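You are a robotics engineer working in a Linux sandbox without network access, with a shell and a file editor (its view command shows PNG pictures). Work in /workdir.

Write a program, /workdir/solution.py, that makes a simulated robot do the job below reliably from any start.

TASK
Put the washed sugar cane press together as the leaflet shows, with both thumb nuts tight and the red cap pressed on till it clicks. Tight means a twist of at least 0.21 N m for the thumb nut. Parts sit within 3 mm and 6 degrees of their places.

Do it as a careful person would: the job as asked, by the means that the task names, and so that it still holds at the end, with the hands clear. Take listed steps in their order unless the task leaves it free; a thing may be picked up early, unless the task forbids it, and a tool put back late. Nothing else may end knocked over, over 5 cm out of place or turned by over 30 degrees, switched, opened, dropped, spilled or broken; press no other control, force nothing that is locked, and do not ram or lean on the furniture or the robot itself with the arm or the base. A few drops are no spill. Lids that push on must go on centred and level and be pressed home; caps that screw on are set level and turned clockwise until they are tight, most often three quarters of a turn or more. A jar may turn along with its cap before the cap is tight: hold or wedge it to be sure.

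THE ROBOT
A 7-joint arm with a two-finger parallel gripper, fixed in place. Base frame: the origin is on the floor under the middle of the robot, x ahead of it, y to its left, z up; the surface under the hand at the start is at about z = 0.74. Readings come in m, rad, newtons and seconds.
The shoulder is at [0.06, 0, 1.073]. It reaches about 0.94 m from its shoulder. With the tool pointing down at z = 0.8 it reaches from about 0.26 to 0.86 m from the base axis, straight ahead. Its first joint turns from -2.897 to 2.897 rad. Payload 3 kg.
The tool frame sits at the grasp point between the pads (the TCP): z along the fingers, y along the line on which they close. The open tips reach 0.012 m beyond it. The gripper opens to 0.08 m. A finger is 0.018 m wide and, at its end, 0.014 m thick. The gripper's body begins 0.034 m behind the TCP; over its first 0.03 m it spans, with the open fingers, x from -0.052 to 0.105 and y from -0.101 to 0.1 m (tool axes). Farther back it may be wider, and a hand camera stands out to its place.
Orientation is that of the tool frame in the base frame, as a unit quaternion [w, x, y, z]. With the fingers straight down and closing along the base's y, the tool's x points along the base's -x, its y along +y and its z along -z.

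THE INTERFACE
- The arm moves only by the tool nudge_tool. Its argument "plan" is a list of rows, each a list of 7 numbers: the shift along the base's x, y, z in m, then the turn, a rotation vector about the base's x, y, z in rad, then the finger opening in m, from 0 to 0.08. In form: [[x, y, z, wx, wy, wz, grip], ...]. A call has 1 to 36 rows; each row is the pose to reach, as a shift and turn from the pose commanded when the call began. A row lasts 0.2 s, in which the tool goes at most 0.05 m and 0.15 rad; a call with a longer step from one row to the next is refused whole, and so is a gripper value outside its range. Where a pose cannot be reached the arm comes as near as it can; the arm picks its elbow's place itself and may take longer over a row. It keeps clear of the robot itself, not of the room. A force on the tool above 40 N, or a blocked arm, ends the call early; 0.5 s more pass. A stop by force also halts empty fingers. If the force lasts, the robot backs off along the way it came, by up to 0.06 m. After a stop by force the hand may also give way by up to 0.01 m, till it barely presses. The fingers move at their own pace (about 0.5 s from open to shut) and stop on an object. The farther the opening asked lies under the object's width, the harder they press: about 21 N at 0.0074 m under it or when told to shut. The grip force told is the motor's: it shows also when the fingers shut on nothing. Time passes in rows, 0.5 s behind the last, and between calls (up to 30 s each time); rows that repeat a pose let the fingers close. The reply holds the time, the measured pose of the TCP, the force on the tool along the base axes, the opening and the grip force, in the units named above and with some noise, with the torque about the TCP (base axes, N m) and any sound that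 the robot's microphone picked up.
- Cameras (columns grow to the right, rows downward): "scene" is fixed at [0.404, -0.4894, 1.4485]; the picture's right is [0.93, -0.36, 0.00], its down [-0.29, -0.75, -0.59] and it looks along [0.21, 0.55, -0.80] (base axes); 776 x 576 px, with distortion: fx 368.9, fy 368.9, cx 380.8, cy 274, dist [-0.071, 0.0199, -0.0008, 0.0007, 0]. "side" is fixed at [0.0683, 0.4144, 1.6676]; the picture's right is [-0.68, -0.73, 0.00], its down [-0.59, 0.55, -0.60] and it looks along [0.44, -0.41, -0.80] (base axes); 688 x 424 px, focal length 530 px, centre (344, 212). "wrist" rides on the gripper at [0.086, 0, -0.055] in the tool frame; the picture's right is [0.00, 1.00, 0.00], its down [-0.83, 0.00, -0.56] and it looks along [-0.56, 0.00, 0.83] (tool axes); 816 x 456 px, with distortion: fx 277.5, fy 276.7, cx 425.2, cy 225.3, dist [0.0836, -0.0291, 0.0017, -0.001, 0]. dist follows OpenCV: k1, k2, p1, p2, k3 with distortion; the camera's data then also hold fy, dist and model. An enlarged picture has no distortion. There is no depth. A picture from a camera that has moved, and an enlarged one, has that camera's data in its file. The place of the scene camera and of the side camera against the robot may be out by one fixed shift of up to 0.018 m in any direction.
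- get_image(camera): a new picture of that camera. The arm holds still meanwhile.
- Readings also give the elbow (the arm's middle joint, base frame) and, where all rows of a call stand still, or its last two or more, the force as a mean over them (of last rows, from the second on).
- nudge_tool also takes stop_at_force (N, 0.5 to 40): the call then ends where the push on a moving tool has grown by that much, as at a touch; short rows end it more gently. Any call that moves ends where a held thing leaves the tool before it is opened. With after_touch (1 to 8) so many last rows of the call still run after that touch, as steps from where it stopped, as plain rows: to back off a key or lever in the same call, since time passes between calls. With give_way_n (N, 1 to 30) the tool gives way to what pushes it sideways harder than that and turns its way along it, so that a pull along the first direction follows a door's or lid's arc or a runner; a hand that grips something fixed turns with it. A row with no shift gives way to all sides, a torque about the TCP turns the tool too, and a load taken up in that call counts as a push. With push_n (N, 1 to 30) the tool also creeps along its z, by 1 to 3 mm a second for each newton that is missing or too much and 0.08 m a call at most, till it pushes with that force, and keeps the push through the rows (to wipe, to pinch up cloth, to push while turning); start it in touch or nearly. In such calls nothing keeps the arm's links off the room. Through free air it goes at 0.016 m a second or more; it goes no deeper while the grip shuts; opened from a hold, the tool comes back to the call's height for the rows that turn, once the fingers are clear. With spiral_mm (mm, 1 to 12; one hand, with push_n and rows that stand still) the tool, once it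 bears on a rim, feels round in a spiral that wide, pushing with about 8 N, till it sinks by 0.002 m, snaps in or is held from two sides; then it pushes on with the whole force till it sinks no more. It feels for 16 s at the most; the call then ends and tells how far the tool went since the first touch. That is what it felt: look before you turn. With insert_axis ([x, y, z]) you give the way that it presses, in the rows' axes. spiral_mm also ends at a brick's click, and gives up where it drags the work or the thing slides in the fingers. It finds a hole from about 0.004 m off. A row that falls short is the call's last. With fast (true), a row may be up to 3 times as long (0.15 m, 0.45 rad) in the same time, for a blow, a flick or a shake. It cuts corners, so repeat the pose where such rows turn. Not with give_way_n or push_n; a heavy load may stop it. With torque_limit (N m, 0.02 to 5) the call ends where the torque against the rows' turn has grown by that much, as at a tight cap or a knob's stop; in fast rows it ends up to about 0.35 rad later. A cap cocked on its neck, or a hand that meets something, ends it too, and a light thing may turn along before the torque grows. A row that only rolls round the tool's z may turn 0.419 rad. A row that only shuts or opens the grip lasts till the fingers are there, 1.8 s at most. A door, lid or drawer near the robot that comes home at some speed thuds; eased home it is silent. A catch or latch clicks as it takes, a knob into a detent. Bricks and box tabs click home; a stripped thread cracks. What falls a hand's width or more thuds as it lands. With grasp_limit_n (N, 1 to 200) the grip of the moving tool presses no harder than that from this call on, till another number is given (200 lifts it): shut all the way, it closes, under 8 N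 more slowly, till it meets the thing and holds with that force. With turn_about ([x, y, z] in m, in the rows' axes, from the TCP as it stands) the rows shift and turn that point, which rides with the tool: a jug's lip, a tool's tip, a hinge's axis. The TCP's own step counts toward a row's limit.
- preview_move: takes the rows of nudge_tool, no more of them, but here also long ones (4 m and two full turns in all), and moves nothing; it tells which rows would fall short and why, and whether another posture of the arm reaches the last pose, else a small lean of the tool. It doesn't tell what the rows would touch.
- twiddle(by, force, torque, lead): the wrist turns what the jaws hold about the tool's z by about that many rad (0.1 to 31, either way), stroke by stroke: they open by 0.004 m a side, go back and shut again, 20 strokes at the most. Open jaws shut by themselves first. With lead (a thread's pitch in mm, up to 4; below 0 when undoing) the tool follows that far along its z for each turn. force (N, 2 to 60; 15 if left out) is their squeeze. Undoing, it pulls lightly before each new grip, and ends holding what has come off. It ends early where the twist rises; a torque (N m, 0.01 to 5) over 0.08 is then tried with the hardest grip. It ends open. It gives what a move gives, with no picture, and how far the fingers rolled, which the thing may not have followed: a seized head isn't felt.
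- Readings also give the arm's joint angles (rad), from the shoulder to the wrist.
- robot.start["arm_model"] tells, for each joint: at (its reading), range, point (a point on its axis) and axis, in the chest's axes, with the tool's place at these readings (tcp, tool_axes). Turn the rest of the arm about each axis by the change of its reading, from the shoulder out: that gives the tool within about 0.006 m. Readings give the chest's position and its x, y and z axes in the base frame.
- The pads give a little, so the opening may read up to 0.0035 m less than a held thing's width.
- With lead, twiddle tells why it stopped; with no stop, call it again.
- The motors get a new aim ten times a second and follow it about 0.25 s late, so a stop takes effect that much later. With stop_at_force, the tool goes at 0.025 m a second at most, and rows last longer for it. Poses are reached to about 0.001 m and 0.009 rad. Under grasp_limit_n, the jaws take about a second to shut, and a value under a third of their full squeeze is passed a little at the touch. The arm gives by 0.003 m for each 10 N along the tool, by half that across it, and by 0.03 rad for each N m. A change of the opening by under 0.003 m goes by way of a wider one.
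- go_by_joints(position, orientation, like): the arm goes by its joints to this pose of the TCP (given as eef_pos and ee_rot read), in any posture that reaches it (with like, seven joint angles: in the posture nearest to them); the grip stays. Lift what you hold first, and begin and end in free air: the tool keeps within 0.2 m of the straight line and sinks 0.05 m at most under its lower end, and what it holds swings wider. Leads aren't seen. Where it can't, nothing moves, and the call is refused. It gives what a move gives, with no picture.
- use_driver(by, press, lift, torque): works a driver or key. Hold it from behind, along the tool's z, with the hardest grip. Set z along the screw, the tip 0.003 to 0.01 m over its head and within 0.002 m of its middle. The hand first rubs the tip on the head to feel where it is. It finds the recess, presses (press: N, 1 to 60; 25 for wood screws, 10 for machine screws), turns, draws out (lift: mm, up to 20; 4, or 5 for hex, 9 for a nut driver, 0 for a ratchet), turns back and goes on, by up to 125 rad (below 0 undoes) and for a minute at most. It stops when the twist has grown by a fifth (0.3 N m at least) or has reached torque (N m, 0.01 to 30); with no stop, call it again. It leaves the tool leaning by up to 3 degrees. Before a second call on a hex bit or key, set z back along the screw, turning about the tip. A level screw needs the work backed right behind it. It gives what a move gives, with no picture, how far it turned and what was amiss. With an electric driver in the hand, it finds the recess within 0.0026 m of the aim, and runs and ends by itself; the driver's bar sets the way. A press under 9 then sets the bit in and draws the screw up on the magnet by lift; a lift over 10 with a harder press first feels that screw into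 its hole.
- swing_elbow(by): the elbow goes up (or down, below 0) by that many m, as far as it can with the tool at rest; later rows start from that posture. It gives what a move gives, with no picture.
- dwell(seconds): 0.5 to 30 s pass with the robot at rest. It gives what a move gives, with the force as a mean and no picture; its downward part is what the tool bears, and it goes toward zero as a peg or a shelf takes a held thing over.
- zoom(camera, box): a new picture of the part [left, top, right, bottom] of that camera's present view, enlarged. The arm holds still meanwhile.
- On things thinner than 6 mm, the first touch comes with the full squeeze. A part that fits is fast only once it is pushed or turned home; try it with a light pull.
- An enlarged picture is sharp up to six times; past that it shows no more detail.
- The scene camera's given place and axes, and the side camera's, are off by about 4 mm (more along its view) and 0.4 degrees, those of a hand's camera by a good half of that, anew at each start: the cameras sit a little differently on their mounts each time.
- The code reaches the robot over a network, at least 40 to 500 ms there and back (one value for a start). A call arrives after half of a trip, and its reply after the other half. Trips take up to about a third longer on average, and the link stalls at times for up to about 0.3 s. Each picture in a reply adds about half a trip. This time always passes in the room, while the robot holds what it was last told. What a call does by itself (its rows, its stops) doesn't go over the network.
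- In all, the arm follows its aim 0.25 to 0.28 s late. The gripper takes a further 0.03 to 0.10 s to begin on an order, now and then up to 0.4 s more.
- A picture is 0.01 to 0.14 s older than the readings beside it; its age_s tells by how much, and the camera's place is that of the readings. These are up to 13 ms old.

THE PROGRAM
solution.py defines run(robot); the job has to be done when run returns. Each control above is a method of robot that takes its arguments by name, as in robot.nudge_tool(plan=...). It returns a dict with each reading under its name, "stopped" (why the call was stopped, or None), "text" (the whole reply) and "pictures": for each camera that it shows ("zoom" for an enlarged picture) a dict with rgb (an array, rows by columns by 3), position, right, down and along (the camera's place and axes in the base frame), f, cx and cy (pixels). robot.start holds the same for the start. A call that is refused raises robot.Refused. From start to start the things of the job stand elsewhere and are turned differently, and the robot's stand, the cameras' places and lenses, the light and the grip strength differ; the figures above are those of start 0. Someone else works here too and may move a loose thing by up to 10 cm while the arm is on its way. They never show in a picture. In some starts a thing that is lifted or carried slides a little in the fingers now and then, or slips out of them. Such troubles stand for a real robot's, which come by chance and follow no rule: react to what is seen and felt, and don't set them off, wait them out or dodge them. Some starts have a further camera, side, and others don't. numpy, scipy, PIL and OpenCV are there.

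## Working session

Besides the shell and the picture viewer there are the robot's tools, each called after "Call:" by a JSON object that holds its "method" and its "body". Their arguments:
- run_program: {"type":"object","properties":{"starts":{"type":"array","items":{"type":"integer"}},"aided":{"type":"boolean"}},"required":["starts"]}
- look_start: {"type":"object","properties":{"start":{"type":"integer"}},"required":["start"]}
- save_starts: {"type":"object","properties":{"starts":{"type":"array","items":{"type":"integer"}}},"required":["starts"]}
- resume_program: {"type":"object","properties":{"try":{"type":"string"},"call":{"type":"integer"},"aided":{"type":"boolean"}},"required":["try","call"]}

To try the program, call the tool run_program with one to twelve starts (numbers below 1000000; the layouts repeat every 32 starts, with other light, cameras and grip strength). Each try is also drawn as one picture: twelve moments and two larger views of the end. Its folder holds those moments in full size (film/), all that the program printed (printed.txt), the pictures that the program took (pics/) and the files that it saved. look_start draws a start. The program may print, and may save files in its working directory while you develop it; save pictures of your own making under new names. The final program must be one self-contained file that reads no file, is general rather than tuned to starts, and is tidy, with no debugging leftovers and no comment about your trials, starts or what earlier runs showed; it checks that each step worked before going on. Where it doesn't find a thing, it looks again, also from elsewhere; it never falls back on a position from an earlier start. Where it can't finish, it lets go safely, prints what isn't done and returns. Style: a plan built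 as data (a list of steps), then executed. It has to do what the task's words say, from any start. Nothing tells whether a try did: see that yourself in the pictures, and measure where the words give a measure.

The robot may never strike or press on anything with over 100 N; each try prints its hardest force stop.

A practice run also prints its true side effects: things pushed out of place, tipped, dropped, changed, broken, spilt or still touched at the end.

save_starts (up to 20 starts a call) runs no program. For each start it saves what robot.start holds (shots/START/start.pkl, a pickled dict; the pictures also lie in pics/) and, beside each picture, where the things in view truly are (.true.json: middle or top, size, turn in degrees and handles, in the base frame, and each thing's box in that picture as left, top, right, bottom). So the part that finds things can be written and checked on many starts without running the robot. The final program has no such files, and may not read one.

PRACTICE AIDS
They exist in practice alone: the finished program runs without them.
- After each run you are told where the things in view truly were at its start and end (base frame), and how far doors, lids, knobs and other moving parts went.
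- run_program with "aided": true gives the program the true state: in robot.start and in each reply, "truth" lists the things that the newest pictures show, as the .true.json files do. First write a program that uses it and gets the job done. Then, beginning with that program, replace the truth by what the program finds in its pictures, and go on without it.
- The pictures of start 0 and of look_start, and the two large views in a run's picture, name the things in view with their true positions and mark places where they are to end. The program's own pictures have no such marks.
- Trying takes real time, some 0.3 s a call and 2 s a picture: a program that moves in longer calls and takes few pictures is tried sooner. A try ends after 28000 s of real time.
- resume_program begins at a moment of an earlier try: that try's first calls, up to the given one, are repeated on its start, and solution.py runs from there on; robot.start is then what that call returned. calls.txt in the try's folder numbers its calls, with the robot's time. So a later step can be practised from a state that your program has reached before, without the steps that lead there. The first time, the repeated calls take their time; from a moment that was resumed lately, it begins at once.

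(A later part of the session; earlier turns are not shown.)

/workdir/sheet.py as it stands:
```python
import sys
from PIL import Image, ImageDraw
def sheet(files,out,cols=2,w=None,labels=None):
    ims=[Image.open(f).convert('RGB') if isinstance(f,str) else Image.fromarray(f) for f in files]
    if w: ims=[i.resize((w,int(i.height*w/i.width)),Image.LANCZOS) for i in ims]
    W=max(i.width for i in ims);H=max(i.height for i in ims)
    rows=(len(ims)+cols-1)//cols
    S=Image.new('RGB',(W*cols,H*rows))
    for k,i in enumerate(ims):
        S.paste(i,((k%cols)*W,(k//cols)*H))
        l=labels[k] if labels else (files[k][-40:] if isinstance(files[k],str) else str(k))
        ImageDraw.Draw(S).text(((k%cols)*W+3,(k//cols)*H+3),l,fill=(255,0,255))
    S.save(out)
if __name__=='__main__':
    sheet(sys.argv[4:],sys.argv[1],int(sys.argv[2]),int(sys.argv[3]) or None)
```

```bash
cd /workdir; d=runs/024_start154; python3 sheet.py tmp/a.png 2 780 $d/hunt1.jpg $d/hunt2.jpg $d/hunt4.jpg $d/hunt5.jpg $d/hunt7.jpg $d/hunt8.jpg $d/fit052.jpg $d/trouble3_scene.jpg; cat src/p3_detect.py
```

```text
# ---------------------------------------------------------------- finding things

CELL = 3.0
BENCH = (-276, 400, -585, 585)    # the part of the table that is searched, in the press's frame
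FAMILIES = (("carton",), ("leaflet",), ("holder",), ("plate",), ("crank",), ("gear",), ("cap",),
            ("bushing", "nut"), ("strainer",), ("short roller", "long roller"))
SEARCHES = [*((family, SHAPES[family[0]].tint, 0.33) for family in FAMILIES),
            (("bushing", "nut"), "any", 0.42)]    # kinds, colour and least mark; glare may bleach brass


def attitudes(shape):
    """The ways in which a thing may be turned after a fall."""
    notch = np.clip(5.5 / shape.size, 5 * DEG, 18 * DEG)
    tip = max(notch, 9 * DEG)
    for lean in np.linspace(0, shape.topple * DEG, round(shape.topple * DEG / tip) + 1):
        bearings = np.linspace(0, 2 * np.pi, int(2 * np.pi * np.sin(lean) / tip) + 1, endpoint=False)
        for bearing, yaw in product(bearings, np.arange(0, shape.period or notch, notch)):
            for rest in shape.rests if shape.topple < 90 else shape.rests[:1]:
                yield turn(*lean * turn(z=bearing)[:2, 0]) @ turn(z=yaw) @ pose(axes=rest[:3, :3])


class Chart:
    """A piece of the table seen from above, put together from views."""

    def __init__(self, frame, bounds, views):
        self.frame, self.views = frame, views
        x, y = np.meshgrid(np.arange(*bounds[:2], CELL), np.arange(*bounds[2:], CELL))
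        self.cells = np.dstack([x, y, 0 * x])
        self.tints = [self.classify(view) for view in views]

    def points(self, z):
        return carry(self.frame, self.cells + (0, 0, z))

    def classify(self, view):
        """Masks of a view's colours, judged against the table's colour."""
        image = np.log(cv2.GaussianBlur(view.rgb.astype(np.float32), (0, 0), 0.7) + 8)
        green = (image[..., 1] - image[..., 0] > 0.11) & (image[..., 1] - image[..., 2] > 0.03)
        ground = carry(self.frame, np.dstack(np.meshgrid(span(220, 10) - 50, span(580, 10), [0])))
        seen = look_up(image, view.project(ground))[view.shows(ground)]
        r, g, b = cv2.split(image - np.median(seen, axis=0).astype(np.float32) if len(seen) else image)
        red = r - g > 0.6
        gold = (g - b > 0.2) & ~green
        plain = ~(red | gold | green)
        busy = norm(np.concatenate(view.slopes(1.0), axis=2), axis=2) > 7
        steel = plain & ((2 * g - b - r < -0.065) | busy)
        return {"green": green, "red": red, "gold": gold, "dark": plain & (g < -0.6), "steel": steel,
                "any": ~plain | busy}

    def tint(self, name, z):
        """How much of a colour each cell shows at a height, over all views that see it."""
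        total, weight, points = 0.0, 1e-3, self.points(z)
        for view, masks in zip(self.views, self.tints):
            pixels = view.project(points)
            sharpness = (400 / norm(points - view.eye, axis=2)) ** 2
            total = total + sharpness * look_up(masks[name] * view.clear, pixels)
            weight = weight + sharpness * look_up(view.clear, pixels)
        return (total / weight).astype(np.float32)

    def matches(self, evidence, marks, yaws, taken, count):
        """The poses at which the marks, turned by one of yaws, cover most and their surroundings least."""
        half = int(norm(marks[:, :2], axis=1).max() / CELL) + 5
        fits = []
        for yaw in yaws:
            inner = np.zeros((2 * half + 1,) * 2, np.float32)
            inner[tuple(np.round(carry(turn(z=yaw), marks)[:, 1::-1] / CELL + half).astype(int).T)] = 1
            inner = cv2.morphologyEx(inner, cv2.MORPH_CLOSE, np.ones((3, 3) if half < 40 else (7, 7)))
            outer = cv2.dilate(inner, np.ones((3, 3)), iterations=3) - inner
            fits.append(cv2.filter2D(evidence, -1, inner / inner.sum() - 0.8 * outer / outer.sum(),
                                     borderType=cv2.BORDER_REPLICATE))
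        best, which = np.max(fits, axis=0) * ~taken, np.argmax(fits, axis=0)
        found = []
        while len(found) < count and best.max() > 0.15:
            cell = np.unravel_index(best.argmax(), best.shape)
            found.append((best[cell], self.frame @ upright(*self.cells[cell][:2], yaws[which[cell]])))
            best[norm(self.cells - self.cells[cell], axis=2) < max(22, half)] = 0
        return found

    def offers(self, kinds, known, count, tint):
        """For each likely spot, a (mark, thing) of each of these kinds that look alike."""
        shape, offers = SHAPES[kinds[0]], []
        for rest in shape.rests:
            cloud, level = carry(rest, shape.cloud), carry(rest, np.array([[0, 0, shape.level]]))[0, 2]
            cloud = cloud[abs(cloud[:, 2] - level) < 45]
            size = norm(cloud[:, :2], axis=1).max()
            step, notch = max(2.0, size / 40), max(5 / size, 3 * DEG)
            period = shape.period if abs(rest[2, 2]) > 0.99 else 2 * np.pi
            yaws = span(min(period / 2, shape.swing), notch) if period > 1 else [0.0]
            doubt = np.pi / 2 if shape.round else 4 * notch
            turns = [turn(z=yaw + flip) for yaw in span(min(period / 2, doubt), notch)
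                     for flip in ((0, np.pi) if np.ptp(yaws) > 4 else (0,))]
            taken = np.any([(thing.distance(self.points(level)) < 8) | (thing.distance(self.points(3)) < 6)
                            for thing in known], axis=0)
            evidence = self.tint(tint, level)
            for colour, start in self.matches(evidence, cloud, yaws, taken, count + (2 if size > 90 else 14)):
                places = grid_of(start @ rest, start, span(5 * step, step), span(size / 6 + 3 * step, step),
                                 turns=turns)
                offers.append([])
                for kind in kinds:
                    place = places[rank(SHAPES[kind], places, self.views, step).argmax()]
                    place = refine(SHAPES[kind], place, self.views, (3, 3, 0, 0, 0, 0.05 * (period > 0)),
                                   (3, 2.5, 2, 2), place @ inv(rest))[0]
                    mark = rank(SHAPES[kind], place[None], self.views, 1.0)[0] + 0.3 * colour
                    offers[-1].append((mark, Thing(kind, place)))
        return offers

    def search(self, wanted, known):
        """Finds up to so many things of each kind, clear of those that are known."""
        found = []
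        for family, tint, least in SEARCHES:
            lacking = wanted - Counter(thing.kind for thing in found)
            kinds = [kind for kind in family if lacking[kind]]
            count, chosen = sum(lacking[kind] for kind in kinds), []
            offers = self.offers(kinds, known + found, count, tint) if kinds else []
            for offer in sorted(offers, key=lambda offer: -max(mark for mark, _ in offer)):
                mark, thing = max(offer, key=lambda each: each[0])
                others = known + found + [each[0][1] for each in chosen]
                free = all((other.distance(thing.cloud) < 1).mean() < 0.12 for other in others)
                trace_offer(offer, free)  #D
                if free and mark > least and len(chosen) < count:
                    chosen.append(offer)
            chosen.sort(key=lambda offer: offer[-1][0] - offer[0][0])
            found += [offer[0 if index < lacking[kinds[0]] else -1][1] for index, offer in enumerate(chosen)]
        return found

    def relief(self, known, border):
        """The height of the upright things among the known, on these cells and a border of more cells."""
        rows, columns = (np.arange(-border, count + border) * CELL for count in self.cells.shape[:2])
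        points = carry(self.frame, np.dstack(np.meshgrid(columns, rows, [0])) + self.cells[0, 0])
        heights = np.zeros(points.shape[:2], np.float32)
        for thing in (thing for thing in known if tilt(thing.place) < 10 * DEG):
            x, y, _ = np.moveaxis(carry(inv(thing.place), points), -1, 0)
            for solid in thing.shape.solids:
                heights = np.maximum(heights, (beside(solid, x, y) < -1) * (thing.place[2, 3] + solid[6]))
        return heights

    def landings(self, shape, known):
        """Stacks of the poses in which a fallen thing may rest on the table, on the press or sunk in a hole."""
        border = int(shape.size / CELL) + 1
        ground, (rows, columns) = self.relief(known, border), self.cells.shape[:2]
        skip = 1 + (shape.size > 65)
        for attitude in attitudes(shape):
            cloud = carry(attitude, shape.cloud - shape.middle)
            below = np.full((2 * border + 1,) * 2, np.inf)
            np.minimum.at(below, tuple(np.round(cloud[:, 1::-1] / CELL + border).astype(int).T), cloud[:, 2])
            z = reduce(np.maximum, (ground[i:i + rows:skip, j:j + columns:skip] - below[i, j]
                                    for i, j in np.argwhere(below < np.inf)))
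            middles = np.dstack([self.cells[::skip, ::skip, :2], z]).reshape(-1, 3)
            if tilt(attitude) < 40 * DEG:
                perched = middles[middles[:, 2] + below.min() > 48]
                middles = np.vstack([middles, *(perched - (0, 0, down) for down in (5, 10, 15))])
            places = np.repeat([attitude @ shift(*-shape.middle)], len(middles), axis=0)
            places[:, :3, 3] += middles
            yield self.frame @ places

    def coloured(self, shape, places):
        """The share of a thing's surface that shows its colour, at each of the places."""
        probes = carry(places, 0.8 * (shape.cloud[::len(shape.cloud) // 12] - shape.middle) + shape.middle)
        return np.mean([look_up(masks[shape.tint] * view.clear, view.project(probes)).mean(axis=1)
                        for view, masks in zip(self.views, self.tints)], axis=0)

    def hunt(self, kind, known):
        """The likeliest pose of a thing that may lie any way up, as (mark, thing)."""
        shape, likely = SHAPES[kind], []
        for places in self.landings(shape, known):
            colours = self.coloured(shape, places)
            likeliest = (colours > max(0.4, colours.max() - 0.35)).nonzero()
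            places, colours = places[likeliest], colours[likeliest]
            tiles = (places[:, :2, 3] - places[:, :2, 3].min(axis=0, initial=9999)) // 90 @ (1, 100)
            for tile in np.unique(tiles):
                members = np.flatnonzero(tiles == tile)
                marks = rank(shape, places[members], self.views, CELL + shape.size / 50, most=70)
                marks += 0.3 * colours[members]
                likely += [(marks[i], places[members[i]].copy()) for i in np.argsort(-marks)[:3]]
        starts = []
        for _, place in sorted(likely, key=lambda each: -each[0]):
            near = [other for other in starts if norm(carry(place - other, shape.middle[None])) < 8]
            if len(starts) < 48 and len(near) < 24 and sum(place[:3, 2] @ other[:3, 2] > 0.9 for other in near) < 2:
                starts.append(place)
        if not starts:
            return 0.0, None
        fits = sorted((self.fitted(kind, start, known) for start in starts), key=lambda fit: -fit[0])
        fits += [self.fitted(kind, fits[0][1].place @ twin, known) for twin in shape.twins]
        trace_hunt(self, [None] + fits, known)  #D
        mark, thing = max(fits, key=lambda fit: fit[0])
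        for floor in (0, FLOOR):
            rest = come_to_rest(shape, thing.place, floor)
            if norm(carry(rest - thing.place, shape.cloud), axis=1).max() < 3:
                thing.place = rest
        return mark, thing

    def fitted(self, kind, start, known):
        """A thing fitted freely to the views, as (mark, thing). The mark is 0 where a known thing is."""
        shape = SHAPES[kind]
        thing = Thing(kind, refine(shape, start, self.views, (3, 3, 3, 0.2, 0.2, 0.1 * bool(shape.period)),
                                   (4, 3, 2, 1.5, 1, 0.7, 0.5), start @ shift(*shape.middle), screens_of(known))[0])
        free = all(norm(other.middle - thing.middle) > 9 for other in known)
        return credit(thing, known, self.views) if free else 0.0, thing


def spot_press(view):
    """The likeliest pose of the press in a view, by its green rim and sockets, with a mark up to 1."""
    chart = Chart(np.eye(4), (-100, 1000, -750, 950), [view])
    green, best = chart.tint("green", 50), (0.0, None)
    cells = np.dstack(np.meshgrid(span(135, CELL), span(135, CELL), [0]))
    for yaw in np.arange(0, 360, 6) * DEG:
        x, y, _ = np.moveaxis(carry(turn(z=-yaw), cells), -1, 0)
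        edge = beside(slab(*TRAY, 0, 0), x, y)
        socket = np.min([np.hypot(x - at[0], y - at[1]) for at in SOCKETS], axis=0)
        zones = (0.6, (edge < 1) & (edge > -6)), (0.4, socket < 17), (-1.0, (edge < -12) & (socket > 25))
        fit = cv2.filter2D(green, -1, sum(weight * zone / zone.sum() for weight, zone in zones))
        if fit.max() > best[0]:
            best = fit.max(), upright(*chart.cells[np.unravel_index(fit.argmax(), fit.shape)][:2], yaw)
    return best


def calibrate(press, views):
    """From views all round the press: its pose, the camera's true place on its mount, and the support."""
    shape = SHAPES["press"]
    places = grid_of(press, press, span(34, 2), span(34, 2), turns=[turn(z=yaw) for yaw in span(6 * DEG, 3 * DEG)])
    fits = [best_fit(shape, places, [view], 2, (8, 8, 8, 0.01, 0.01, 0.05)) for view in views]
    rows = np.vstack([support ** 2 * np.hstack([np.eye(3, 2), -view.pose[:3, :3], fit[:3, 3:]])
                      for view, (fit, support) in zip(views, fits)])
    x, y, *offset = np.linalg.lstsq(rows[:, :5], rows[:, 5], rcond=None)[0]
    press = upright(x, y, heading(sum(support ** 2 * fit[:3, 0] for fit, support in fits)))
    for view in views:
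        view.pose = view.pose @ shift(*offset)
    press, support, change = refine(shape, press, views, (5, 5, 0, 0, 0, 0.05),
                                    (2, 1.5, 1, 0.7, 0.5, 0.5, 0.4, 0.35), mount_slack=(4, 4, 4, 0.006, 0.006, 0.006))
    log('calib', np.array([s for _, s in fits]), ps(press), support, (shift(*offset) @ change)[:3, 3], 1000 * turn_between(np.eye(4), change))  #D
    return press, inv(views[0].reported) @ views[0].pose @ change, support
```

View /workdir/tmp/a.png

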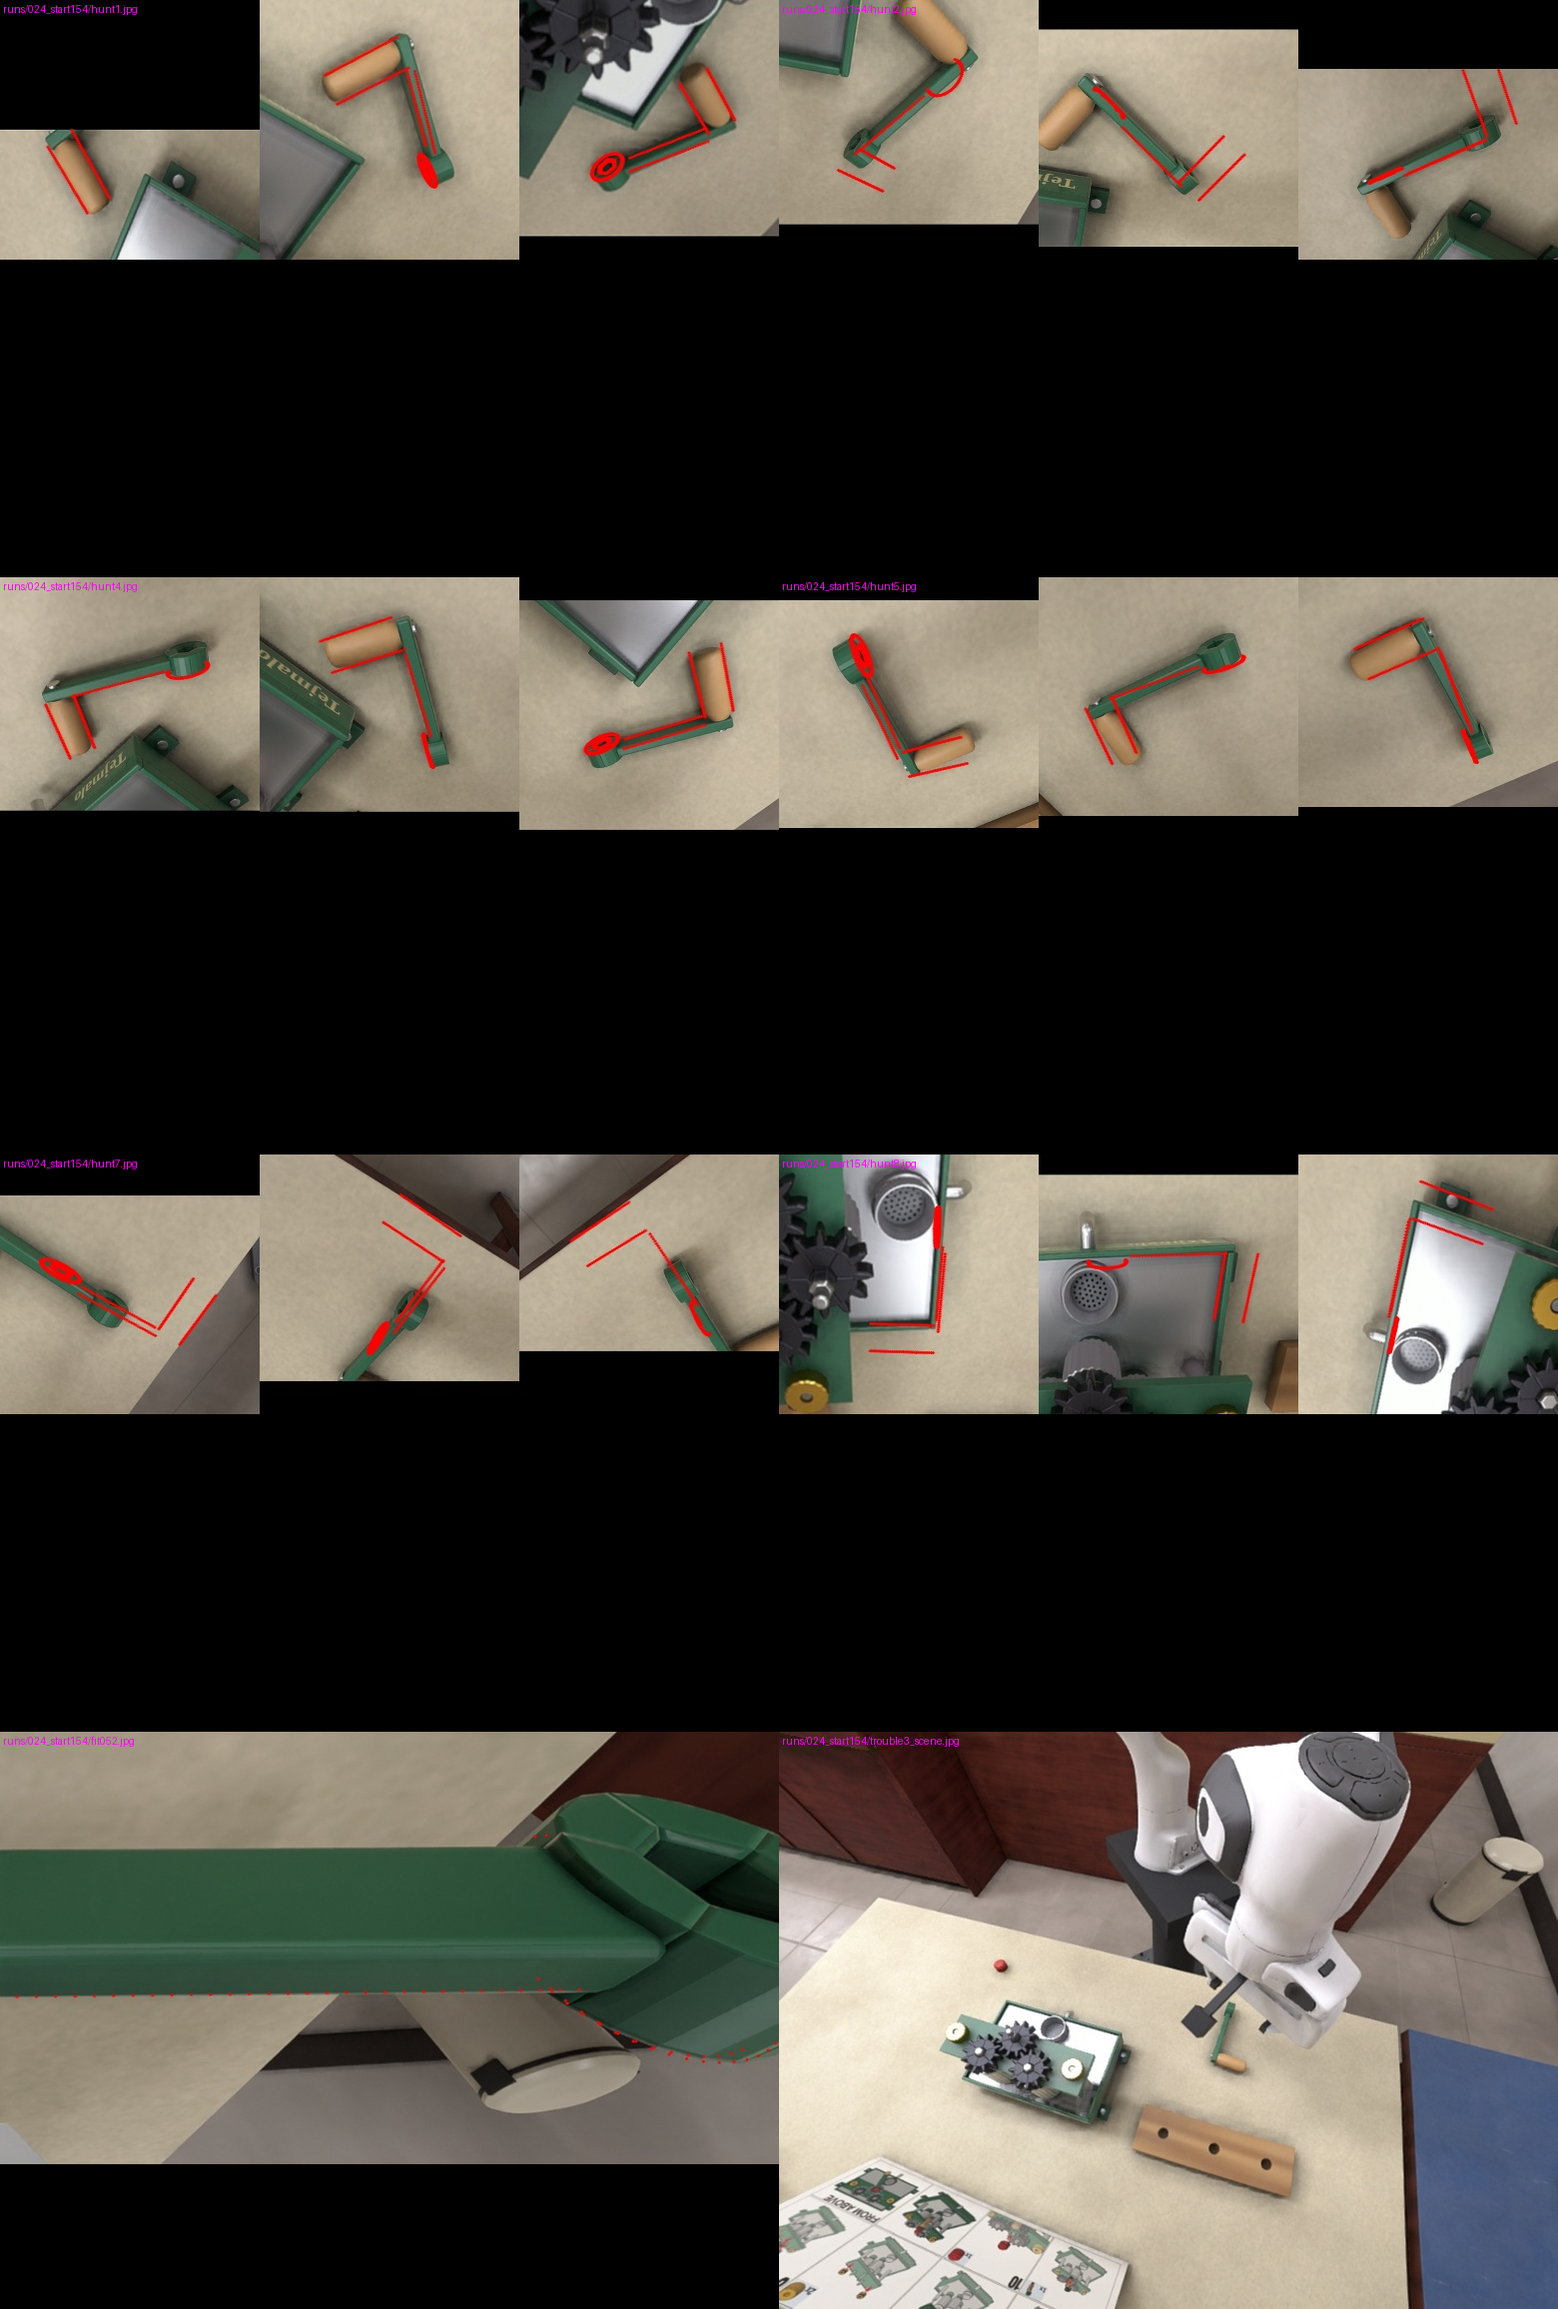

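```bash
cd /workdir; cat src/p1_geometry.py
```

```text
"""Put the sugar cane press together as its leaflet shows.

The job is the list PLAN. Every part is found with the hand camera, measured again in the
fingers, set in its seat under force control and checked there before the next one is taken.

Lengths are in mm and angles in rad; z counts from the table top. A pose is a 4 x 4 matrix.
"""
from collections import Counter
from contextlib import contextmanager, suppress
from dataclasses import dataclass, field
from functools import cache, cached_property, reduce
from itertools import chain, islice, product

import cv2
import numpy as np
from numpy.linalg import inv, norm
from scipy.spatial import KDTree
from scipy.spatial.transform import Rotation

DEG = np.pi / 180
TABLE = np.array([0.0, 0.0, 740.0])
SHOULDER = np.array([60.0, 0.0, 333.0])


class Trouble(Exception):
    """A step went wrong in a way that another attempt may mend."""


# ---------------------------------------------------------------- poses

def pose(place=(0, 0, 0), axes=None):
    matrix = np.eye(4)
    matrix[:3, 3] = place
    if axes is not None:
        matrix[:3, :3] = axes
    return matrix


def shift(x=0.0, y=0.0, z=0.0):
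    return pose((x, y, z))


def turn(x=0.0, y=0.0, z=0.0):
    return pose(axes=cv2.Rodrigues(np.array([x, y, z], float))[0])


def twist(six):
    return shift(*six[:3]) @ turn(*six[3:])


def upright(x, y, yaw=0.0, z=0.0):
    return shift(x, y, z) @ turn(z=yaw)


def above(place, height):
    return shift(z=height) @ place


def carry(matrix, points):
    """The points, moved by one pose or by each of a stack of poses."""
    return points @ np.swapaxes(matrix[..., :3, :3], -1, -2) + matrix[..., None, :3, 3]


def turn_between(start, end):
    return Rotation.from_matrix(end[:3, :3] @ start[:3, :3].T).as_rotvec()


def heading(vector):
    return np.arctan2(vector[1], vector[0])


def wrap(angle, period=2 * np.pi):
    return (angle + period / 2) % period - period / 2


def tilt(matrix):
    return np.arccos(np.clip(matrix[2, 2], -1, 1))


def apart(one, other):
    """The distance of two poses in plan view."""
    return norm(one[:2, 3] - other[:2, 3])


def unit(vectors):
    return vectors / (norm(vectors, axis=-1, keepdims=True) + 1e-12)


# ---------------------------------------------------------------- shapes

def line(start, end, step=1.5):
    """Points along an edge, each followed by the edge's direction."""
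    start, end = np.array(start, float), np.array(end, float)
    count = max(1, round(norm(end - start) / step))
    points = start + np.outer((np.arange(count) + 0.5) / count, end - start)
    return np.hstack([points, np.tile(unit(end - start), (count, 1))])


def loop(corners, z, step=1.5):
    corners = [(x, y, z) for x, y in corners]
    return np.vstack([line(a, b, step) for a, b in zip(corners, corners[1:] + corners[:1])])


def ring(radius, z, x=0.0, y=0.0):
    angle = np.linspace(0, 2 * np.pi, int(np.clip(4 * radius, 24, 72)), endpoint=False)
    cos, sin = np.cos(angle), np.sin(angle)
    return np.column_stack([x + radius * cos, y + radius * sin, z + 0 * cos, -sin, cos, 0 * cos])


def rectangle(x0, x1, y0, y1):
    return [(x0, y0), (x1, y0), (x1, y1), (x0, y1)]


def hexagon(flats, phase=0.0):
    angles = phase + np.arange(6) * 60 * DEG
    return [(flats / 3 ** 0.5 * np.cos(a), flats / 3 ** 0.5 * np.sin(a)) for a in angles]


def teeth(flank, z):
    """The flanks and tips of the twelve teeth of a gear, from the corners of one flank."""
    corners = [(x, y, z) for x, y in flank] + [(x, -y, z) for x, y in flank[::-1]]
    tooth = np.vstack([line(a, b, 2) for a, b in zip(corners, corners[1:])])
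    return np.vstack([(tooth.reshape(-1, 3) @ turn(z=k * 30 * DEG)[:3, :3]).reshape(-1, 6)
                      for k in range(12)])


def rod(radius, bottom, top, x=0.0, y=0.0):
    """A solid is (x, y, half length, half width, rounding radius, bottom, top)."""
    return (x, y, 0, 0, radius, bottom, top)


def slab(x0, x1, y0, y1, bottom, top):
    return ((x0 + x1) / 2, (y0 + y1) / 2, (x1 - x0) / 2, (y1 - y0) / 2, 0, bottom, top)


def beside(solid, x, y):
    """How far points lie outside a solid's outline in plan view (below 0: inside)."""
    u, v = abs(x - solid[0]) - solid[2], abs(y - solid[1]) - solid[3]
    return np.hypot(np.maximum(u, 0), np.maximum(v, 0)) + np.minimum(np.maximum(u, v), 0) - solid[4]


def outside(solid, points):
    """How far points lie outside a solid (below 0: inside)."""
    u = beside(solid, points[..., 0], points[..., 1])
    v = np.maximum(solid[5] - points[..., 2], points[..., 2] - solid[6])
    return np.hypot(np.maximum(u, 0), np.maximum(v, 0)) + np.minimum(np.maximum(u, v), 0)


def lowest(solids, place):
    """The height of the lowest corner of these solids."""
    x, y, long, wide, radius, bottom, top = np.array(solids).T
    up = place[2, :3]
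    return place[2, 3] + np.min(x * up[0] + y * up[1] - long * abs(up[0]) - wide * abs(up[1])
                                - radius * norm(up[:2]) + np.minimum(bottom * up[2], top * up[2]))


def surface(solid):
    """Points spread over a solid's faces."""
    x, y, long, wide, radius, bottom, top = solid
    step = max(4.5, max(long, wide) / 14)
    axes = [np.linspace(-half, half, int(2 * half / step) + 2)
            for half in (long + radius, wide + radius, (top - bottom) / 2)]
    cube = np.stack(np.meshgrid(*axes, indexing="ij"), axis=-1)
    shell = np.ones(cube.shape[:3], bool)
    shell[1:-1, 1:-1, 1:-1] = False
    points = cube[shell]
    if radius:
        points[:, :2] = unit(points[:, :2]) * abs(points[:, :2]).max(axis=1, keepdims=True)
    return points + (x, y, (top + bottom) / 2)


def hidden(points, eye, solids, skin):
    """Which points the solids, made thinner by skin, hide from the eye."""
    steps = np.cumsum(np.linspace(0.8, 6, 24))
    rays = points[:, None] + unit(eye - points)[:, None] * steps[:, None]
    covered = np.zeros(len(points), bool)
    for solid in solids:
        level = (rays[..., 2] > solid[5] + skin / 3) & (rays[..., 2] < solid[6] - skin)
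        covered |= (level & (beside(solid, rays[..., 0], rays[..., 1]) < -skin)).any(axis=1)
    return covered


@dataclass
class Shape:
    """What a kind of thing looks like, how much room it takes and how it is gripped."""
    solids: list
    edges: list = field(default_factory=list)
    smooth: tuple = ()        # the solids whose round sides show as outlines
    period: float = 0.0       # the turn after which it looks the same; 0 if it is round
    swing: float = np.pi      # how far it may be turned against the press
    tint: str = "steel"
    level: float = 10.0       # the height at which it shows that tint best
    least: float = 0.43       # the share of its edges that a close look has to bear out
    rests: tuple = (np.eye(4),)               # the usual ways for it to lie on the table, upright first
    topple: float = 180.0     # how far from these it may come to lie after a fall, in degrees
    twins: tuple = ()         # turns after which only a close look tells it from how it was
    steady: float = 15.0      # the tilt from which it still falls back on its foot, in degrees
    stations: tuple = ()      # where it is gripped: the grasp point and the width there, the usual one first
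    spins: tuple = tuple(range(0, 360, 10))   # the hand's headings that suit it, in degrees

    @cached_property
    def height(self):
        return max(solid[6] for solid in self.solids)

    @cached_property
    def round(self):
        return self.period < 1

    @cached_property
    def cloud(self):
        return np.vstack([surface(solid) for solid in self.solids])

    @cached_property
    def middle(self):
        return (self.cloud.min(axis=0) + self.cloud.max(axis=0)) / 2

    @cached_property
    def size(self):
        return norm(self.cloud - self.middle, axis=1).max()

    @cached_property
    def core(self):
        """The part of it that a close look takes in."""
        return self.cloud[abs(self.cloud[:, 0]) < 45]

    def outline(self, eye):
        """The edges in sight of an eye, all in the thing's own frame."""
        found = list(self.edges)
        for x, y, _, _, radius, bottom, top in (self.solids[i] for i in self.smooth):
            away = eye[:2] - (x, y)
            if norm(away) > 2 * radius:
                for side in (1, -1):
                    angle = heading(away) + side * np.arccos(radius / norm(away))
                    foot = (x + radius * np.cos(angle), y + radius * np.sin(angle))
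                    found.append(line((*foot, bottom + 1), (*foot, top - 1)))
        found = np.vstack(found)
        return found[~hidden(found[:, :3], eye, self.solids, 1.1)]


def come_to_rest(shape, place, floor=0.0):
    """Where a thing that is a little tilted comes to stand or lie."""
    axis, middle = place[:3, 2], place @ shift(*shape.middle)
    level = unit(axis * ((0, 0, 1) if abs(axis[2]) > 0.7 else (1, 1, 0)))
    place = pose(middle[:3, 3], turn(*np.cross(axis, level))[:3, :3] @ place[:3, :3]) @ shift(*-shape.middle)
    return above(place, floor - lowest(shape.solids, place))


def block(long, wide, high, **more):
    corners = rectangle(-long / 2, long / 2, -wide / 2, wide / 2)
    edges = [loop(corners, 0, 8), loop(corners, high, 8), *(line((*at, 0), (*at, high), 8) for at in corners)]
    return Shape([slab(-long / 2, long / 2, -wide / 2, wide / 2, 0, high)], edges, period=180 * DEG, **more)


def fingers(opening):
    """The hand is described in the tool's frame."""
    half = opening / 2
    sections = (9, 14, -5, 12), (9.5, 16.5, -9, -5), (10, 19.5, -14, -9), (10.5, 26, -34, -14)
    return [slab(-wide, wide, *sorted((side * half, side * (half + thick))), back, tip)
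            for side in (1, -1) for wide, thick, back, tip in sections]


MOUNT = pose((85.65, 0, -54.55), np.array([[0, 1, 0], [-0.8269, 0, -0.5623], [-0.5623, 0, 0.8269]]).T)
PALM = [slab(-23, 23, -102, 101, -50, -34), slab(-32, 32, -103, 103, -105, -50), slab(-52, -30, -19, 19, -97, -42),
        slab(66, 112, -15, 15, -86, -45), slab(30, 66, -15, 15, -105, -66), rod(52, -250, -105)]


def hex_shaft(top):
    return [loop(hexagon(9.0), top, 0.8), loop(hexagon(11.0), top - 1, 0.8),
            *(line((x, y, 87), (x, y, top - 2), 2) for x, y in hexagon(11.0))]


FRONT, LEFT, RIGHT = (-16.1, 0.0), (16.3, 36.0), (16.3, -36.0)
SOCKETS = (FRONT, LEFT, RIGHT)
POSTS = ((0.0, 88.0), (0.0, -88.0))
DRAIN = (-70.0, 0.0)
TRAY = (-99.5, 48.5, -109.5, 109.5)
FLOOR = 40.0
ROLLER_SOLIDS = [rod(7, 0, 18.5), rod(22.3, 18.5, 73.5), rod(7, 73.5, 85.5)]
ROLLER_EDGES = [ring(6.5, 0.5), ring(22, 19), ring(21.8, 73.3)]
BARREL = ((0, 0, 48, 45), (0, 0, 65, 45), (0, 0, 32, 45))
ROLLER_RESTS = (np.eye(4), shift(-46, 0, 22.3) @ turn(y=90 * DEG))

SHAPES = {
    "press": Shape(
        [slab(*TRAY, 0, FLOOR), rod(23, 40, 51, *DRAIN), slab(-124.5, -99, -5.5, 5.5, 0, 32),
         *(slab(x - 2.5, x + 2.5, *TRAY[2:], 40, 47) for x in (-97, 46)),
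         *(slab(*TRAY[:2], y - 2.5, y + 2.5, 40, 47) for y in (-107, 107)),
         slab(-90, -66, -129, 129, 0, 9), slab(16, 40, -129, 129, 0, 9),
         *(rod(16, 40, 56, *at) for at in SOCKETS), *(rod(8, 40, 121, *at) for at in POSTS),
         *(rod(4, 121, 142.5, *at) for at in POSTS)],
        [*(ring(radius, 56.5, *at) for at in SOCKETS for radius in (11.2, 15.0)),
         ring(18.3, 51.5, *DRAIN), ring(21.9, 51.5, *DRAIN)], period=360 * DEG),
    "leaflet": Shape(
        [slab(0, 306, -210, 210, -4, 0)], [loop(rectangle(0, 306, -210, 210), 0, 8)],
        period=360 * DEG, swing=36 * DEG, level=0, rests=(turn(y=-60 * DEG),)),
    "carton": block(130, 200, 170, tint="gold", level=0),
    "holder": block(70, 240, 21, tint="gold", level=18),
    "strainer": Shape(
        [rod(17, 0, 9), rod(20.9, 9, 22.3)], [ring(20.9, 22.3), ring(19.65, 22.3), ring(20.9, 9), ring(17, 0)],
        smooth=(0, 1), level=18, stations=((0, 0, 24.5, 42), (0, 0, 17, 42), (0, 0, 11, 42))),
    "bushing": Shape(
        [rod(9.8, 0, 14), rod(14, 14, 22)],
        [ring(14, 22), ring(8.25, 22), ring(14, 14), ring(9.8, 1), ring(7.25, 0)],
        smooth=(0, 1), tint="gold", level=17, stations=((0, 0, 27.5, 28), (0, 0, 17, 28), (0, 0, 3, 19.6))),
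    "short roller": Shape(
        [*ROLLER_SOLIDS, rod(6.2, 85.5, 107)], [*ROLLER_EDGES, ring(5.3, 106.6)], smooth=(0, 1, 2, 3),
        level=70, rests=ROLLER_RESTS, steady=0, stations=((0, 0, 99, 11), *BARREL)),
    "long roller": Shape(
        [*ROLLER_SOLIDS, rod(6.2, 85.5, 115), rod(4, 115, 125)], [*ROLLER_EDGES, ring(3.5, 124.6)],
        smooth=(0, 1, 2, 3, 4), level=70, rests=ROLLER_RESTS, steady=0, stations=((0, 0, 102, 11), *BARREL)),
    "short shaft": Shape([rod(6.2, 85.5, 107)], hex_shaft(107), period=60 * DEG),
    "long shaft": Shape([rod(6.2, 85.5, 115), rod(4.6, 115, 125)],
                        [*hex_shaft(115), ring(3.5, 124.6)], period=60 * DEG),
    "plate": Shape(
        [slab(-29, 29, -105, 105, 0, 12)],
        [loop(rectangle(-29, 29, -105, 105), 12, 4), *(ring(7.62, 12, *at) for at in SOCKETS),
         *(ring(4.72, 12, *at) for at in POSTS)],
        period=360 * DEG, tint="green", least=0.6, topple=26, steady=0,
        stations=tuple((0, y, 17, 58) for y in (0, 15, -15, 30, -30)), spins=(90, 270)),
    "nut": Shape(
        [rod(14, 0, 12)],
        [ring(13.35, 12), ring(14.05, 11.2), ring(4.35, 12), ring(14.05, 0), ring(5.4, 0), ring(4.35, 0.8)],
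        smooth=(0,), tint="gold", twins=(shift(z=12) @ turn(x=np.pi),),
        stations=((0, 0, 14, 28), (0, 0, 6, 28), (0, 0, -2, 28))),
    "gear": Shape(
        [rod(27.3, 0, 14)],
        [teeth([(19, 2.4), (22.7, 2.2), (26.9, 0.85)], 13.3), teeth([(19, 1.6), (22.7, 1.4), (25.9, 0.3)], 14),
         loop(hexagon(11.7), 13, 1), loop(hexagon(13.7), 14, 1)],
        period=30 * DEG, tint="dark", topple=70, twins=(turn(z=30 * DEG),),
        stations=((0, 0, 14, 53),), spins=tuple(range(15, 360, 30))),
    "crank": Shape(
        [rod(14, 0, 14), slab(12, 104, -8, 8, 0, 8), rod(11, 8, 62, x=96)],
        [ring(13.45, 14), ring(14.25, 13.2), loop(hexagon(11.9, 30 * DEG), 13, 1), loop(hexagon(13.9, 30 * DEG), 14, 1),
         line((16, 8, 7.5), (84, 8, 7.5), 2), line((16, -8, 7.5), (84, -8, 7.5), 2)],
        smooth=(2,), period=360 * DEG, tint="green", topple=20, steady=10,
        rests=(np.eye(4), shift(z=14) @ turn(x=90 * DEG), shift(z=14) @ turn(x=-90 * DEG)),
        stations=((0, 0, 14, 28), (96, 0, 45, 21)), spins=(0, 10, -10, 20, -20, 160, 200, 90, 270)),
    "cap": Shape(
        [rod(11.9, 0, 16.3)], [ring(8.9, 16.3), ring(11.9, 13.3), ring(11.9, 0), ring(4, 0)],
        smooth=(0,), tint="red", stations=((0, 0, 14, 24), (0, 0, 8, 24), (0, 0, 3, 24))),
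}
TIPS = {
    "short roller": Shape([rod(5.9, 100, 107)], [ring(5.3, 106.6)]),
    "long roller": Shape([rod(5.9, 104, 115), rod(4, 115, 125)], [ring(3.5, 124.6), ring(5.3, 114.6)], smooth=(0, 1)),
}


@dataclass(eq=False)
class Thing:
    kind: str
    place: np.ndarray
    fixed: bool = False       # the press, and every part once it sits in its seat
    measured: bool = False    # seen from near by since it last moved

    @property
    def shape(self):
        return SHAPES[self.kind]

    @property
    def cloud(self):
        return carry(self.place, self.shape.cloud)

    @property
    def middle(self):
        return carry(self.place, self.shape.middle[None])[0]

    def distance(self, points):
        local = carry(inv(self.place), points)
        return np.min([outside(solid, local) for solid in self.shape.solids], axis=0)
```

```bash
cd /workdir; cat src/p2_vision.py; cat t23.py t24.py; sed -n 1,30p t12.py
```

```text
# ---------------------------------------------------------------- pictures and fitting

def look_up(image, pixels):
    grid = np.atleast_2d(pixels[..., 0]).astype(np.float32), np.atleast_2d(pixels[..., 1]).astype(np.float32)
    return cv2.remap(image, *grid, cv2.INTER_LINEAR).reshape(pixels.shape[:-1] + image.shape[2:])


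class View:
    """A picture and the camera that took it. fix mends the camera's reported pose."""

    def __init__(self, picture, fix=np.eye(4), opening=None):
        self.rgb = np.asarray(picture["rgb"])
        axes = np.column_stack([picture["right"], picture["down"], picture["along"]])
        self.reported = pose(1000 * np.array(picture["position"]) - TABLE,
                             Rotation.from_matrix(axes).as_matrix())
        self.pose = self.reported @ fix
        self.focal = np.array([picture["f"], picture.get("fy", picture["f"])], float)
        self.centre = np.array([picture["cx"], picture["cy"]]) - 0.5
        self.lens = np.array(picture.get("dist", np.zeros(5)), float)
        self.size = np.array(self.rgb.shape[1::-1])
        self.grains = {}
        self.clear = np.ones(self.rgb.shape[:2], np.float32)
        for solid in fingers(opening) if opening is not None else ():
            corners = self.project(carry(self.reported @ inv(MOUNT), surface(solid)))
            cv2.fillConvexPoly(self.clear, cv2.convexHull(corners.astype(np.int32)), 0)

    @property
    def eye(self):
        return self.pose[:3, 3]

    def project(self, points):
        seen = (points - self.eye) @ self.pose[:3, :3]
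        flat = seen[..., :2] / np.maximum(seen[..., 2:], 1e-3)
        if self.lens.any():
            k1, k2, p1, p2, k3 = self.lens
            x, y = flat[..., 0], flat[..., 1]
            r2 = np.minimum(x * x + y * y, 3.2)
            gain = 1 + r2 * (k1 + r2 * (k2 + r2 * k3))
            flat = np.stack([x * gain + 2 * p1 * x * y + p2 * (r2 + 2 * x * x),
                             y * gain + p1 * (r2 + 2 * y * y) + 2 * p2 * x * y], axis=-1)
        return np.clip(self.centre + self.focal * flat, -9999, 9999)

    def shows(self, points):
        return look_up(self.clear, self.project(points)) > 0.99

    def scale(self, point):
        """Pixels to the mm at a point."""
        return self.focal[0] / max((point - self.eye) @ self.pose[:3, 2], 20)

    def across(self, place, edges):
        """Where edge points of a thing at that place (or places) show, and the normals there."""
        pixels = self.project(carry(place, edges[:, :3]))
        along = unit(self.project(carry(place, edges[:, :3] + 0.1 * edges[:, 3:])) - pixels)
        return pixels, along[..., ::-1] * (1, -1)

    def slopes(self, blur):
        image = cv2.GaussianBlur(22 * np.sqrt(self.rgb.astype(np.float32) + 10), (0, 0), blur)
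        return cv2.Sobel(image, -1, 1, 0) / 8, cv2.Sobel(image, -1, 0, 1) / 8

    @cached_property
    def sharp_slopes(self):
        return self.slopes(0.9)

    def grain(self, blur):
        """The direction of the edges, as the cosine and sine of its double, fading where they are faint."""
        if blur not in self.grains:
            gx, gy = self.slopes(blur)
            xx, xy, yy = ((a * b).sum(axis=2) for a, b in ((gx, gx), (gx, gy), (gy, gy)))
            self.grains[blur] = np.dstack([xx - yy, 2 * xy]) / (xx + yy + 25 / blur ** 1.4)[..., None]
        return self.grains[blur]

    def agreement(self, places, middle, edges, step):
        """How many of a thing's edge points the picture bears out, at each of places round a middle one."""
        nx, ny = self.across(middle, edges)[1].T
        grain = self.grain(1.5 ** round(np.log(max(1, 0.45 * step * self.scale(middle[:3, 3]))) / np.log(1.5)))
        found = look_up(grain, self.project(carry(places, edges[:, :3])))
        return found[..., 0] @ (nx * nx - ny * ny) + found[..., 1] @ (2 * nx * ny)

    def nearest_edges(self, pixels, normals, reach):
        """How far along its normal each point has an edge of the picture, and if it has one."""
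        offsets = np.arange(-np.ceil(2 * reach) - 1, np.ceil(2 * reach) + 2) / 2
        grid = (pixels[:, None] + offsets[:, None] * normals[:, None]).astype(np.float32)
        gx, gy = (cv2.remap(slope, grid, None, cv2.INTER_CUBIC) for slope in self.sharp_slopes)
        nx, ny = normals[:, 0, None, None], normals[:, 1, None, None]
        steep, askew = norm(gx * nx + gy * ny, axis=2), norm(gx * ny - gy * nx, axis=2)
        mid = steep[:, 1:-1]
        peak = (mid >= steep[:, :-2]) & (mid > steep[:, 2:]) & (mid > 2.2) & (mid > 1.5 * askew[:, 1:-1])
        worth = peak * np.minimum(mid, 25) ** 0.5 * np.exp(-(offsets[1:-1] / reach) ** 2)
        best, rows = worth.argmax(axis=1), np.arange(len(pixels))
        before, at, after = (steep[rows, best + k] for k in range(3))
        fine = np.clip(0.25 * (before - after) / np.minimum(before - 2 * at + after, -1e-6), -0.5, 0.5)
        return offsets[best + 1] + fine, worth.max(axis=1) > 0


def sighted(shape, place, view, screens=()):
    """The edges of a thing that a view shows. screens are (pose, solids) that may hide them."""
    edges = shape.outline((inv(place) @ view.pose)[:3, 3])
    points = carry(place, edges[:, :3])
    clear = view.shows(points)
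    for frame, solids in screens:
        back = inv(frame)
        clear &= ~hidden(carry(back, points), (back @ view.pose)[:3, 3], solids, 0.2)
    return edges[clear]


def rank(shape, places, views, step, screens=(), most=1000):
    """How well the views' edges agree with a thing at each of places that lie step apart."""
    marks = np.zeros(len(places))
    changes = np.flatnonzero(np.diff(places[:, :3, :3], axis=0).any(axis=(1, 2)))
    for members in np.split(np.arange(len(places)), changes + 1):
        middle, weight = pose(places[members, :3, 3].mean(axis=0), places[members[0], :3, :3]), 1e-6
        for view in views:
            edges = sighted(shape, middle, view, screens)
            edges = edges[::len(edges) // most + 1]
            if len(edges) >= 10:
                scale = view.scale(middle[:3, 3])
                marks[members] += scale * view.agreement(places[members], middle, edges, step)
                weight += scale * len(edges)
        marks[members] /= weight
    return marks


def screens_of(things):
    return [(thing.place, thing.shape.solids) for thing in things]


def credit(thing, known, views):
    """How well the views bear out a thing, less what they show of the known things that it would hide."""
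    def count(each, view, screens):
        edges = sighted(each.shape, each.place, view, screens_of(screens))
        return (view.agreement(each.place, each.place, edges, 0.5), len(edges)) if len(edges) else (0, 0)

    near = [other for other in known if other.distance(thing.cloud).min() < 25]
    gain, weight = 0.0, 1.0
    for view in views:
        borne_out, in_sight = count(thing, view, known)
        gain += borne_out - sum(count(other, view, [])[0] - count(other, view, [thing])[0] for other in near)
        weight += max(in_sight, 0.7 * count(thing, view, [])[1], 30)
    return gain / weight


def refine(shape, start, views, slack, reaches, pivot=None, screens=(), mount_slack=(0,) * 6):
    """Fit a thing's edges to the views' edges.

    slack says how far it may shift along and turn about the axes of pivot; mount_slack does the
    same for the camera on its mount. Gives the pose, the share of edges found and the mount's change.
    """
    pivot = start if pivot is None else pivot
    rest = inv(pivot) @ start
    slack = np.array([*slack, *mount_slack], float)
    free = np.flatnonzero(slack)
    state, support = np.zeros(12), 0.0

    def placed(values, view):
        return view.pose @ inv(twist(values[6:])) @ inv(view.pose) @ pivot @ twist(values[:6]) @ rest

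    for reach in reaches:
        slopes, misses, hits = [], [], []
        for view in views:
            place = placed(state, view)
            edges = sighted(shape, place, view, screens)
            if len(edges) < 10:
                continue
            scale = view.scale(carry(place, edges[:, :3]).mean(axis=0))
            pixels, normals = view.across(place, edges)
            miss, hit = view.nearest_edges(pixels, normals, max(1.0, reach * scale))
            moved = np.array([placed(state + 1e-3 * slack * (np.arange(12) == i), view) for i in free])
            change = ((view.project(carry(moved, edges[:, :3])) - pixels) * normals).sum(axis=2).T
            slopes.append(1e3 * change[hit] / scale)
            misses.append(miss[hit] / scale)
            hits.append(hit)
        if sum(map(len, misses)) < 8:
            return start, 0.0, np.eye(4)
        slopes, misses = np.vstack(slopes), np.concatenate(misses)
        support = np.concatenate(hits).mean()
        trust = 40 * len(hits) / len(misses) / 0.2 ** 2
        step = np.zeros(len(free))
        for _ in range(6):
            weights = trust / (1 + ((misses - slopes @ step) / (0.35 * reach)) ** 2)
            step = np.linalg.solve(slopes.T @ (slopes * weights[:, None]) + np.eye(len(free)),
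                                   slopes.T @ (weights * misses) - state[free] / slack[free])
        state[free] += step * slack[free]
    return pivot @ twist(state[:6]) @ rest, support, twist(state[6:])


def grid_of(start, pivot, xs=(0,), ys=(0,), zs=(0,), turns=(np.eye(4),)):
    """The start pose turned about the pivot by each of turns and shifted along the pivot's axes."""
    moves = np.array(np.meshgrid(xs, ys, zs)).reshape(3, -1).T @ pivot[:3, :3].T
    places = np.repeat([pivot @ each @ inv(pivot) @ start for each in turns], len(moves), axis=0)
    places[:, :3, 3] += np.tile(moves, (len(turns), 1))
    return places


def span(reach, step):
    return np.arange(-round(reach / step), round(reach / step) + 1) * step


def best_fit(shape, places, views, step, slack, pivot=None, screens=(), tries=3):
    """Refine the likeliest few of the places; gives the best pose and its share of edges found."""
    marks = rank(shape, places, views, step, screens)
    probes = np.vstack(shape.edges)[::7, :3]
    reaches = (1.3 * step, step, 0.7 * step, 0.5, 0.4, 0.35)
    fits = []
    for _ in range(tries):
        start = places[marks.argmax()]
        about = start if pivot is None else start @ pivot
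        fits.append(refine(shape, start, views, slack, reaches, about, screens)[:2])
        marks[norm(carry(places - start, probes), axis=2).max(axis=1) < 1.8 * step] = -1
    return max(fits, key=lambda fit: fit[1])
# re-run saved hunts: python3 t23.py glob...
import sys
from st import *
from t12 import mkview
for f in [f for g in sys.argv[1:] for f in sorted(glob.glob(g))]:
    d=pickle.load(open(f,'rb')); a,b=d['cells']
    if b[0]-a[0]>130 or not d['fits']: continue
    m0,kind,p0=d['fits'][0]
    if kind not in('bushing','nut','cap','strainer'): continue
    views=[mkview(v) for v in d['views']]; known=[Thing(*t) for t in d['known']]; t0=time.time()
    m,t=Chart(d['frame'],(a[0],b[0]+1,a[1],b[1]+1),views).hunt(kind,known)
    if abs(m-m0)>0.03: print(f[5:],kind,'%.2f tilt %.0f -> %.2f tilt %.0f t%.0f'%(m0,np.degrees(tilt(p0)),m,np.degrees(tilt(t.place)),time.time()-t0),flush=True)
    else: print('.',end='',flush=True)
# re-run saved surveys and compare: python3 t24.py glob...
import sys
from st import *
from t12 import mkview
ALL=Counter([*FURNISHINGS,*(s.kind for s in PLAN)])
for f in [f for g in sys.argv[1:] for f in sorted(glob.glob(g))]:
    d=pickle.load(open(f,'rb')); views=[mkview(v) for v in d['views']]; t0=time.time()
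    old=[Thing(*t) for t in d['things']]; known=[t for t in old if t.fixed]
    new=Chart(d['press'],BENCH,views).search(ALL-Counter(t.kind for t in known),known)
    def lone(a,b): return ['%s %d,%d%s'%(t.kind[:7],*t.middle[:2],'L'*int(tilt(t.place)>1)) for t in a if not t.fixed and not any(o.kind==t.kind and norm(o.middle-t.middle)<8 for o in b)]
    print(f[5:-4],'t%.0f'%(time.time()-t0),'gone',lone(old,new),'new',lone(new,old),flush=True)
from drops import *
def mkview(d):
    v=View.__new__(View); vars(v).update(d['view']); v.rgb=cv2.imdecode(d['rgb'],1); v.grains={}
    v.clear=np.ones(v.rgb.shape[:2],np.float32)
    for solid in fingers(d['gap']):
        c=v.project(carry(v.reported@inv(MOUNT),surface(solid))); cv2.fillConvexPoly(v.clear,cv2.convexHull(c.astype(np.int32)),0)
    return v
if __name__=='__main__':
    ims=[]
    for s,c in ((4,(12,-202,8)),(34,(74,-51,11)),(33,(32,-66,52)),(13,(-17,-1,61))):
        d=pickle.load(open(f'runs/016_start{s}/drops.pkl','rb')); p=carry(d['press'],np.array([c],float))[0]
        vs=[mkview(v) for v in d['views']+pickle.load(open(f'runs/016_start{s}/survey2.pkl','rb'))['views']]
        vs=[v for v in vs if v.shows(p[None])[0]][:5]
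        row=[cv2.resize(cv2.getRectSubPix(v.rgb,(int(50*v.scale(p)),)*2,tuple(v.project(p).astype(float))),(220,220),interpolation=cv2.INTER_CUBIC) for v in vs]
        ims.append(np.hstack((row+[np.zeros((220,220,3),np.uint8)]*5)[:5]))
    cv2.imwrite('tmp/a.png',np.vstack(ims)[...,::-1])
```

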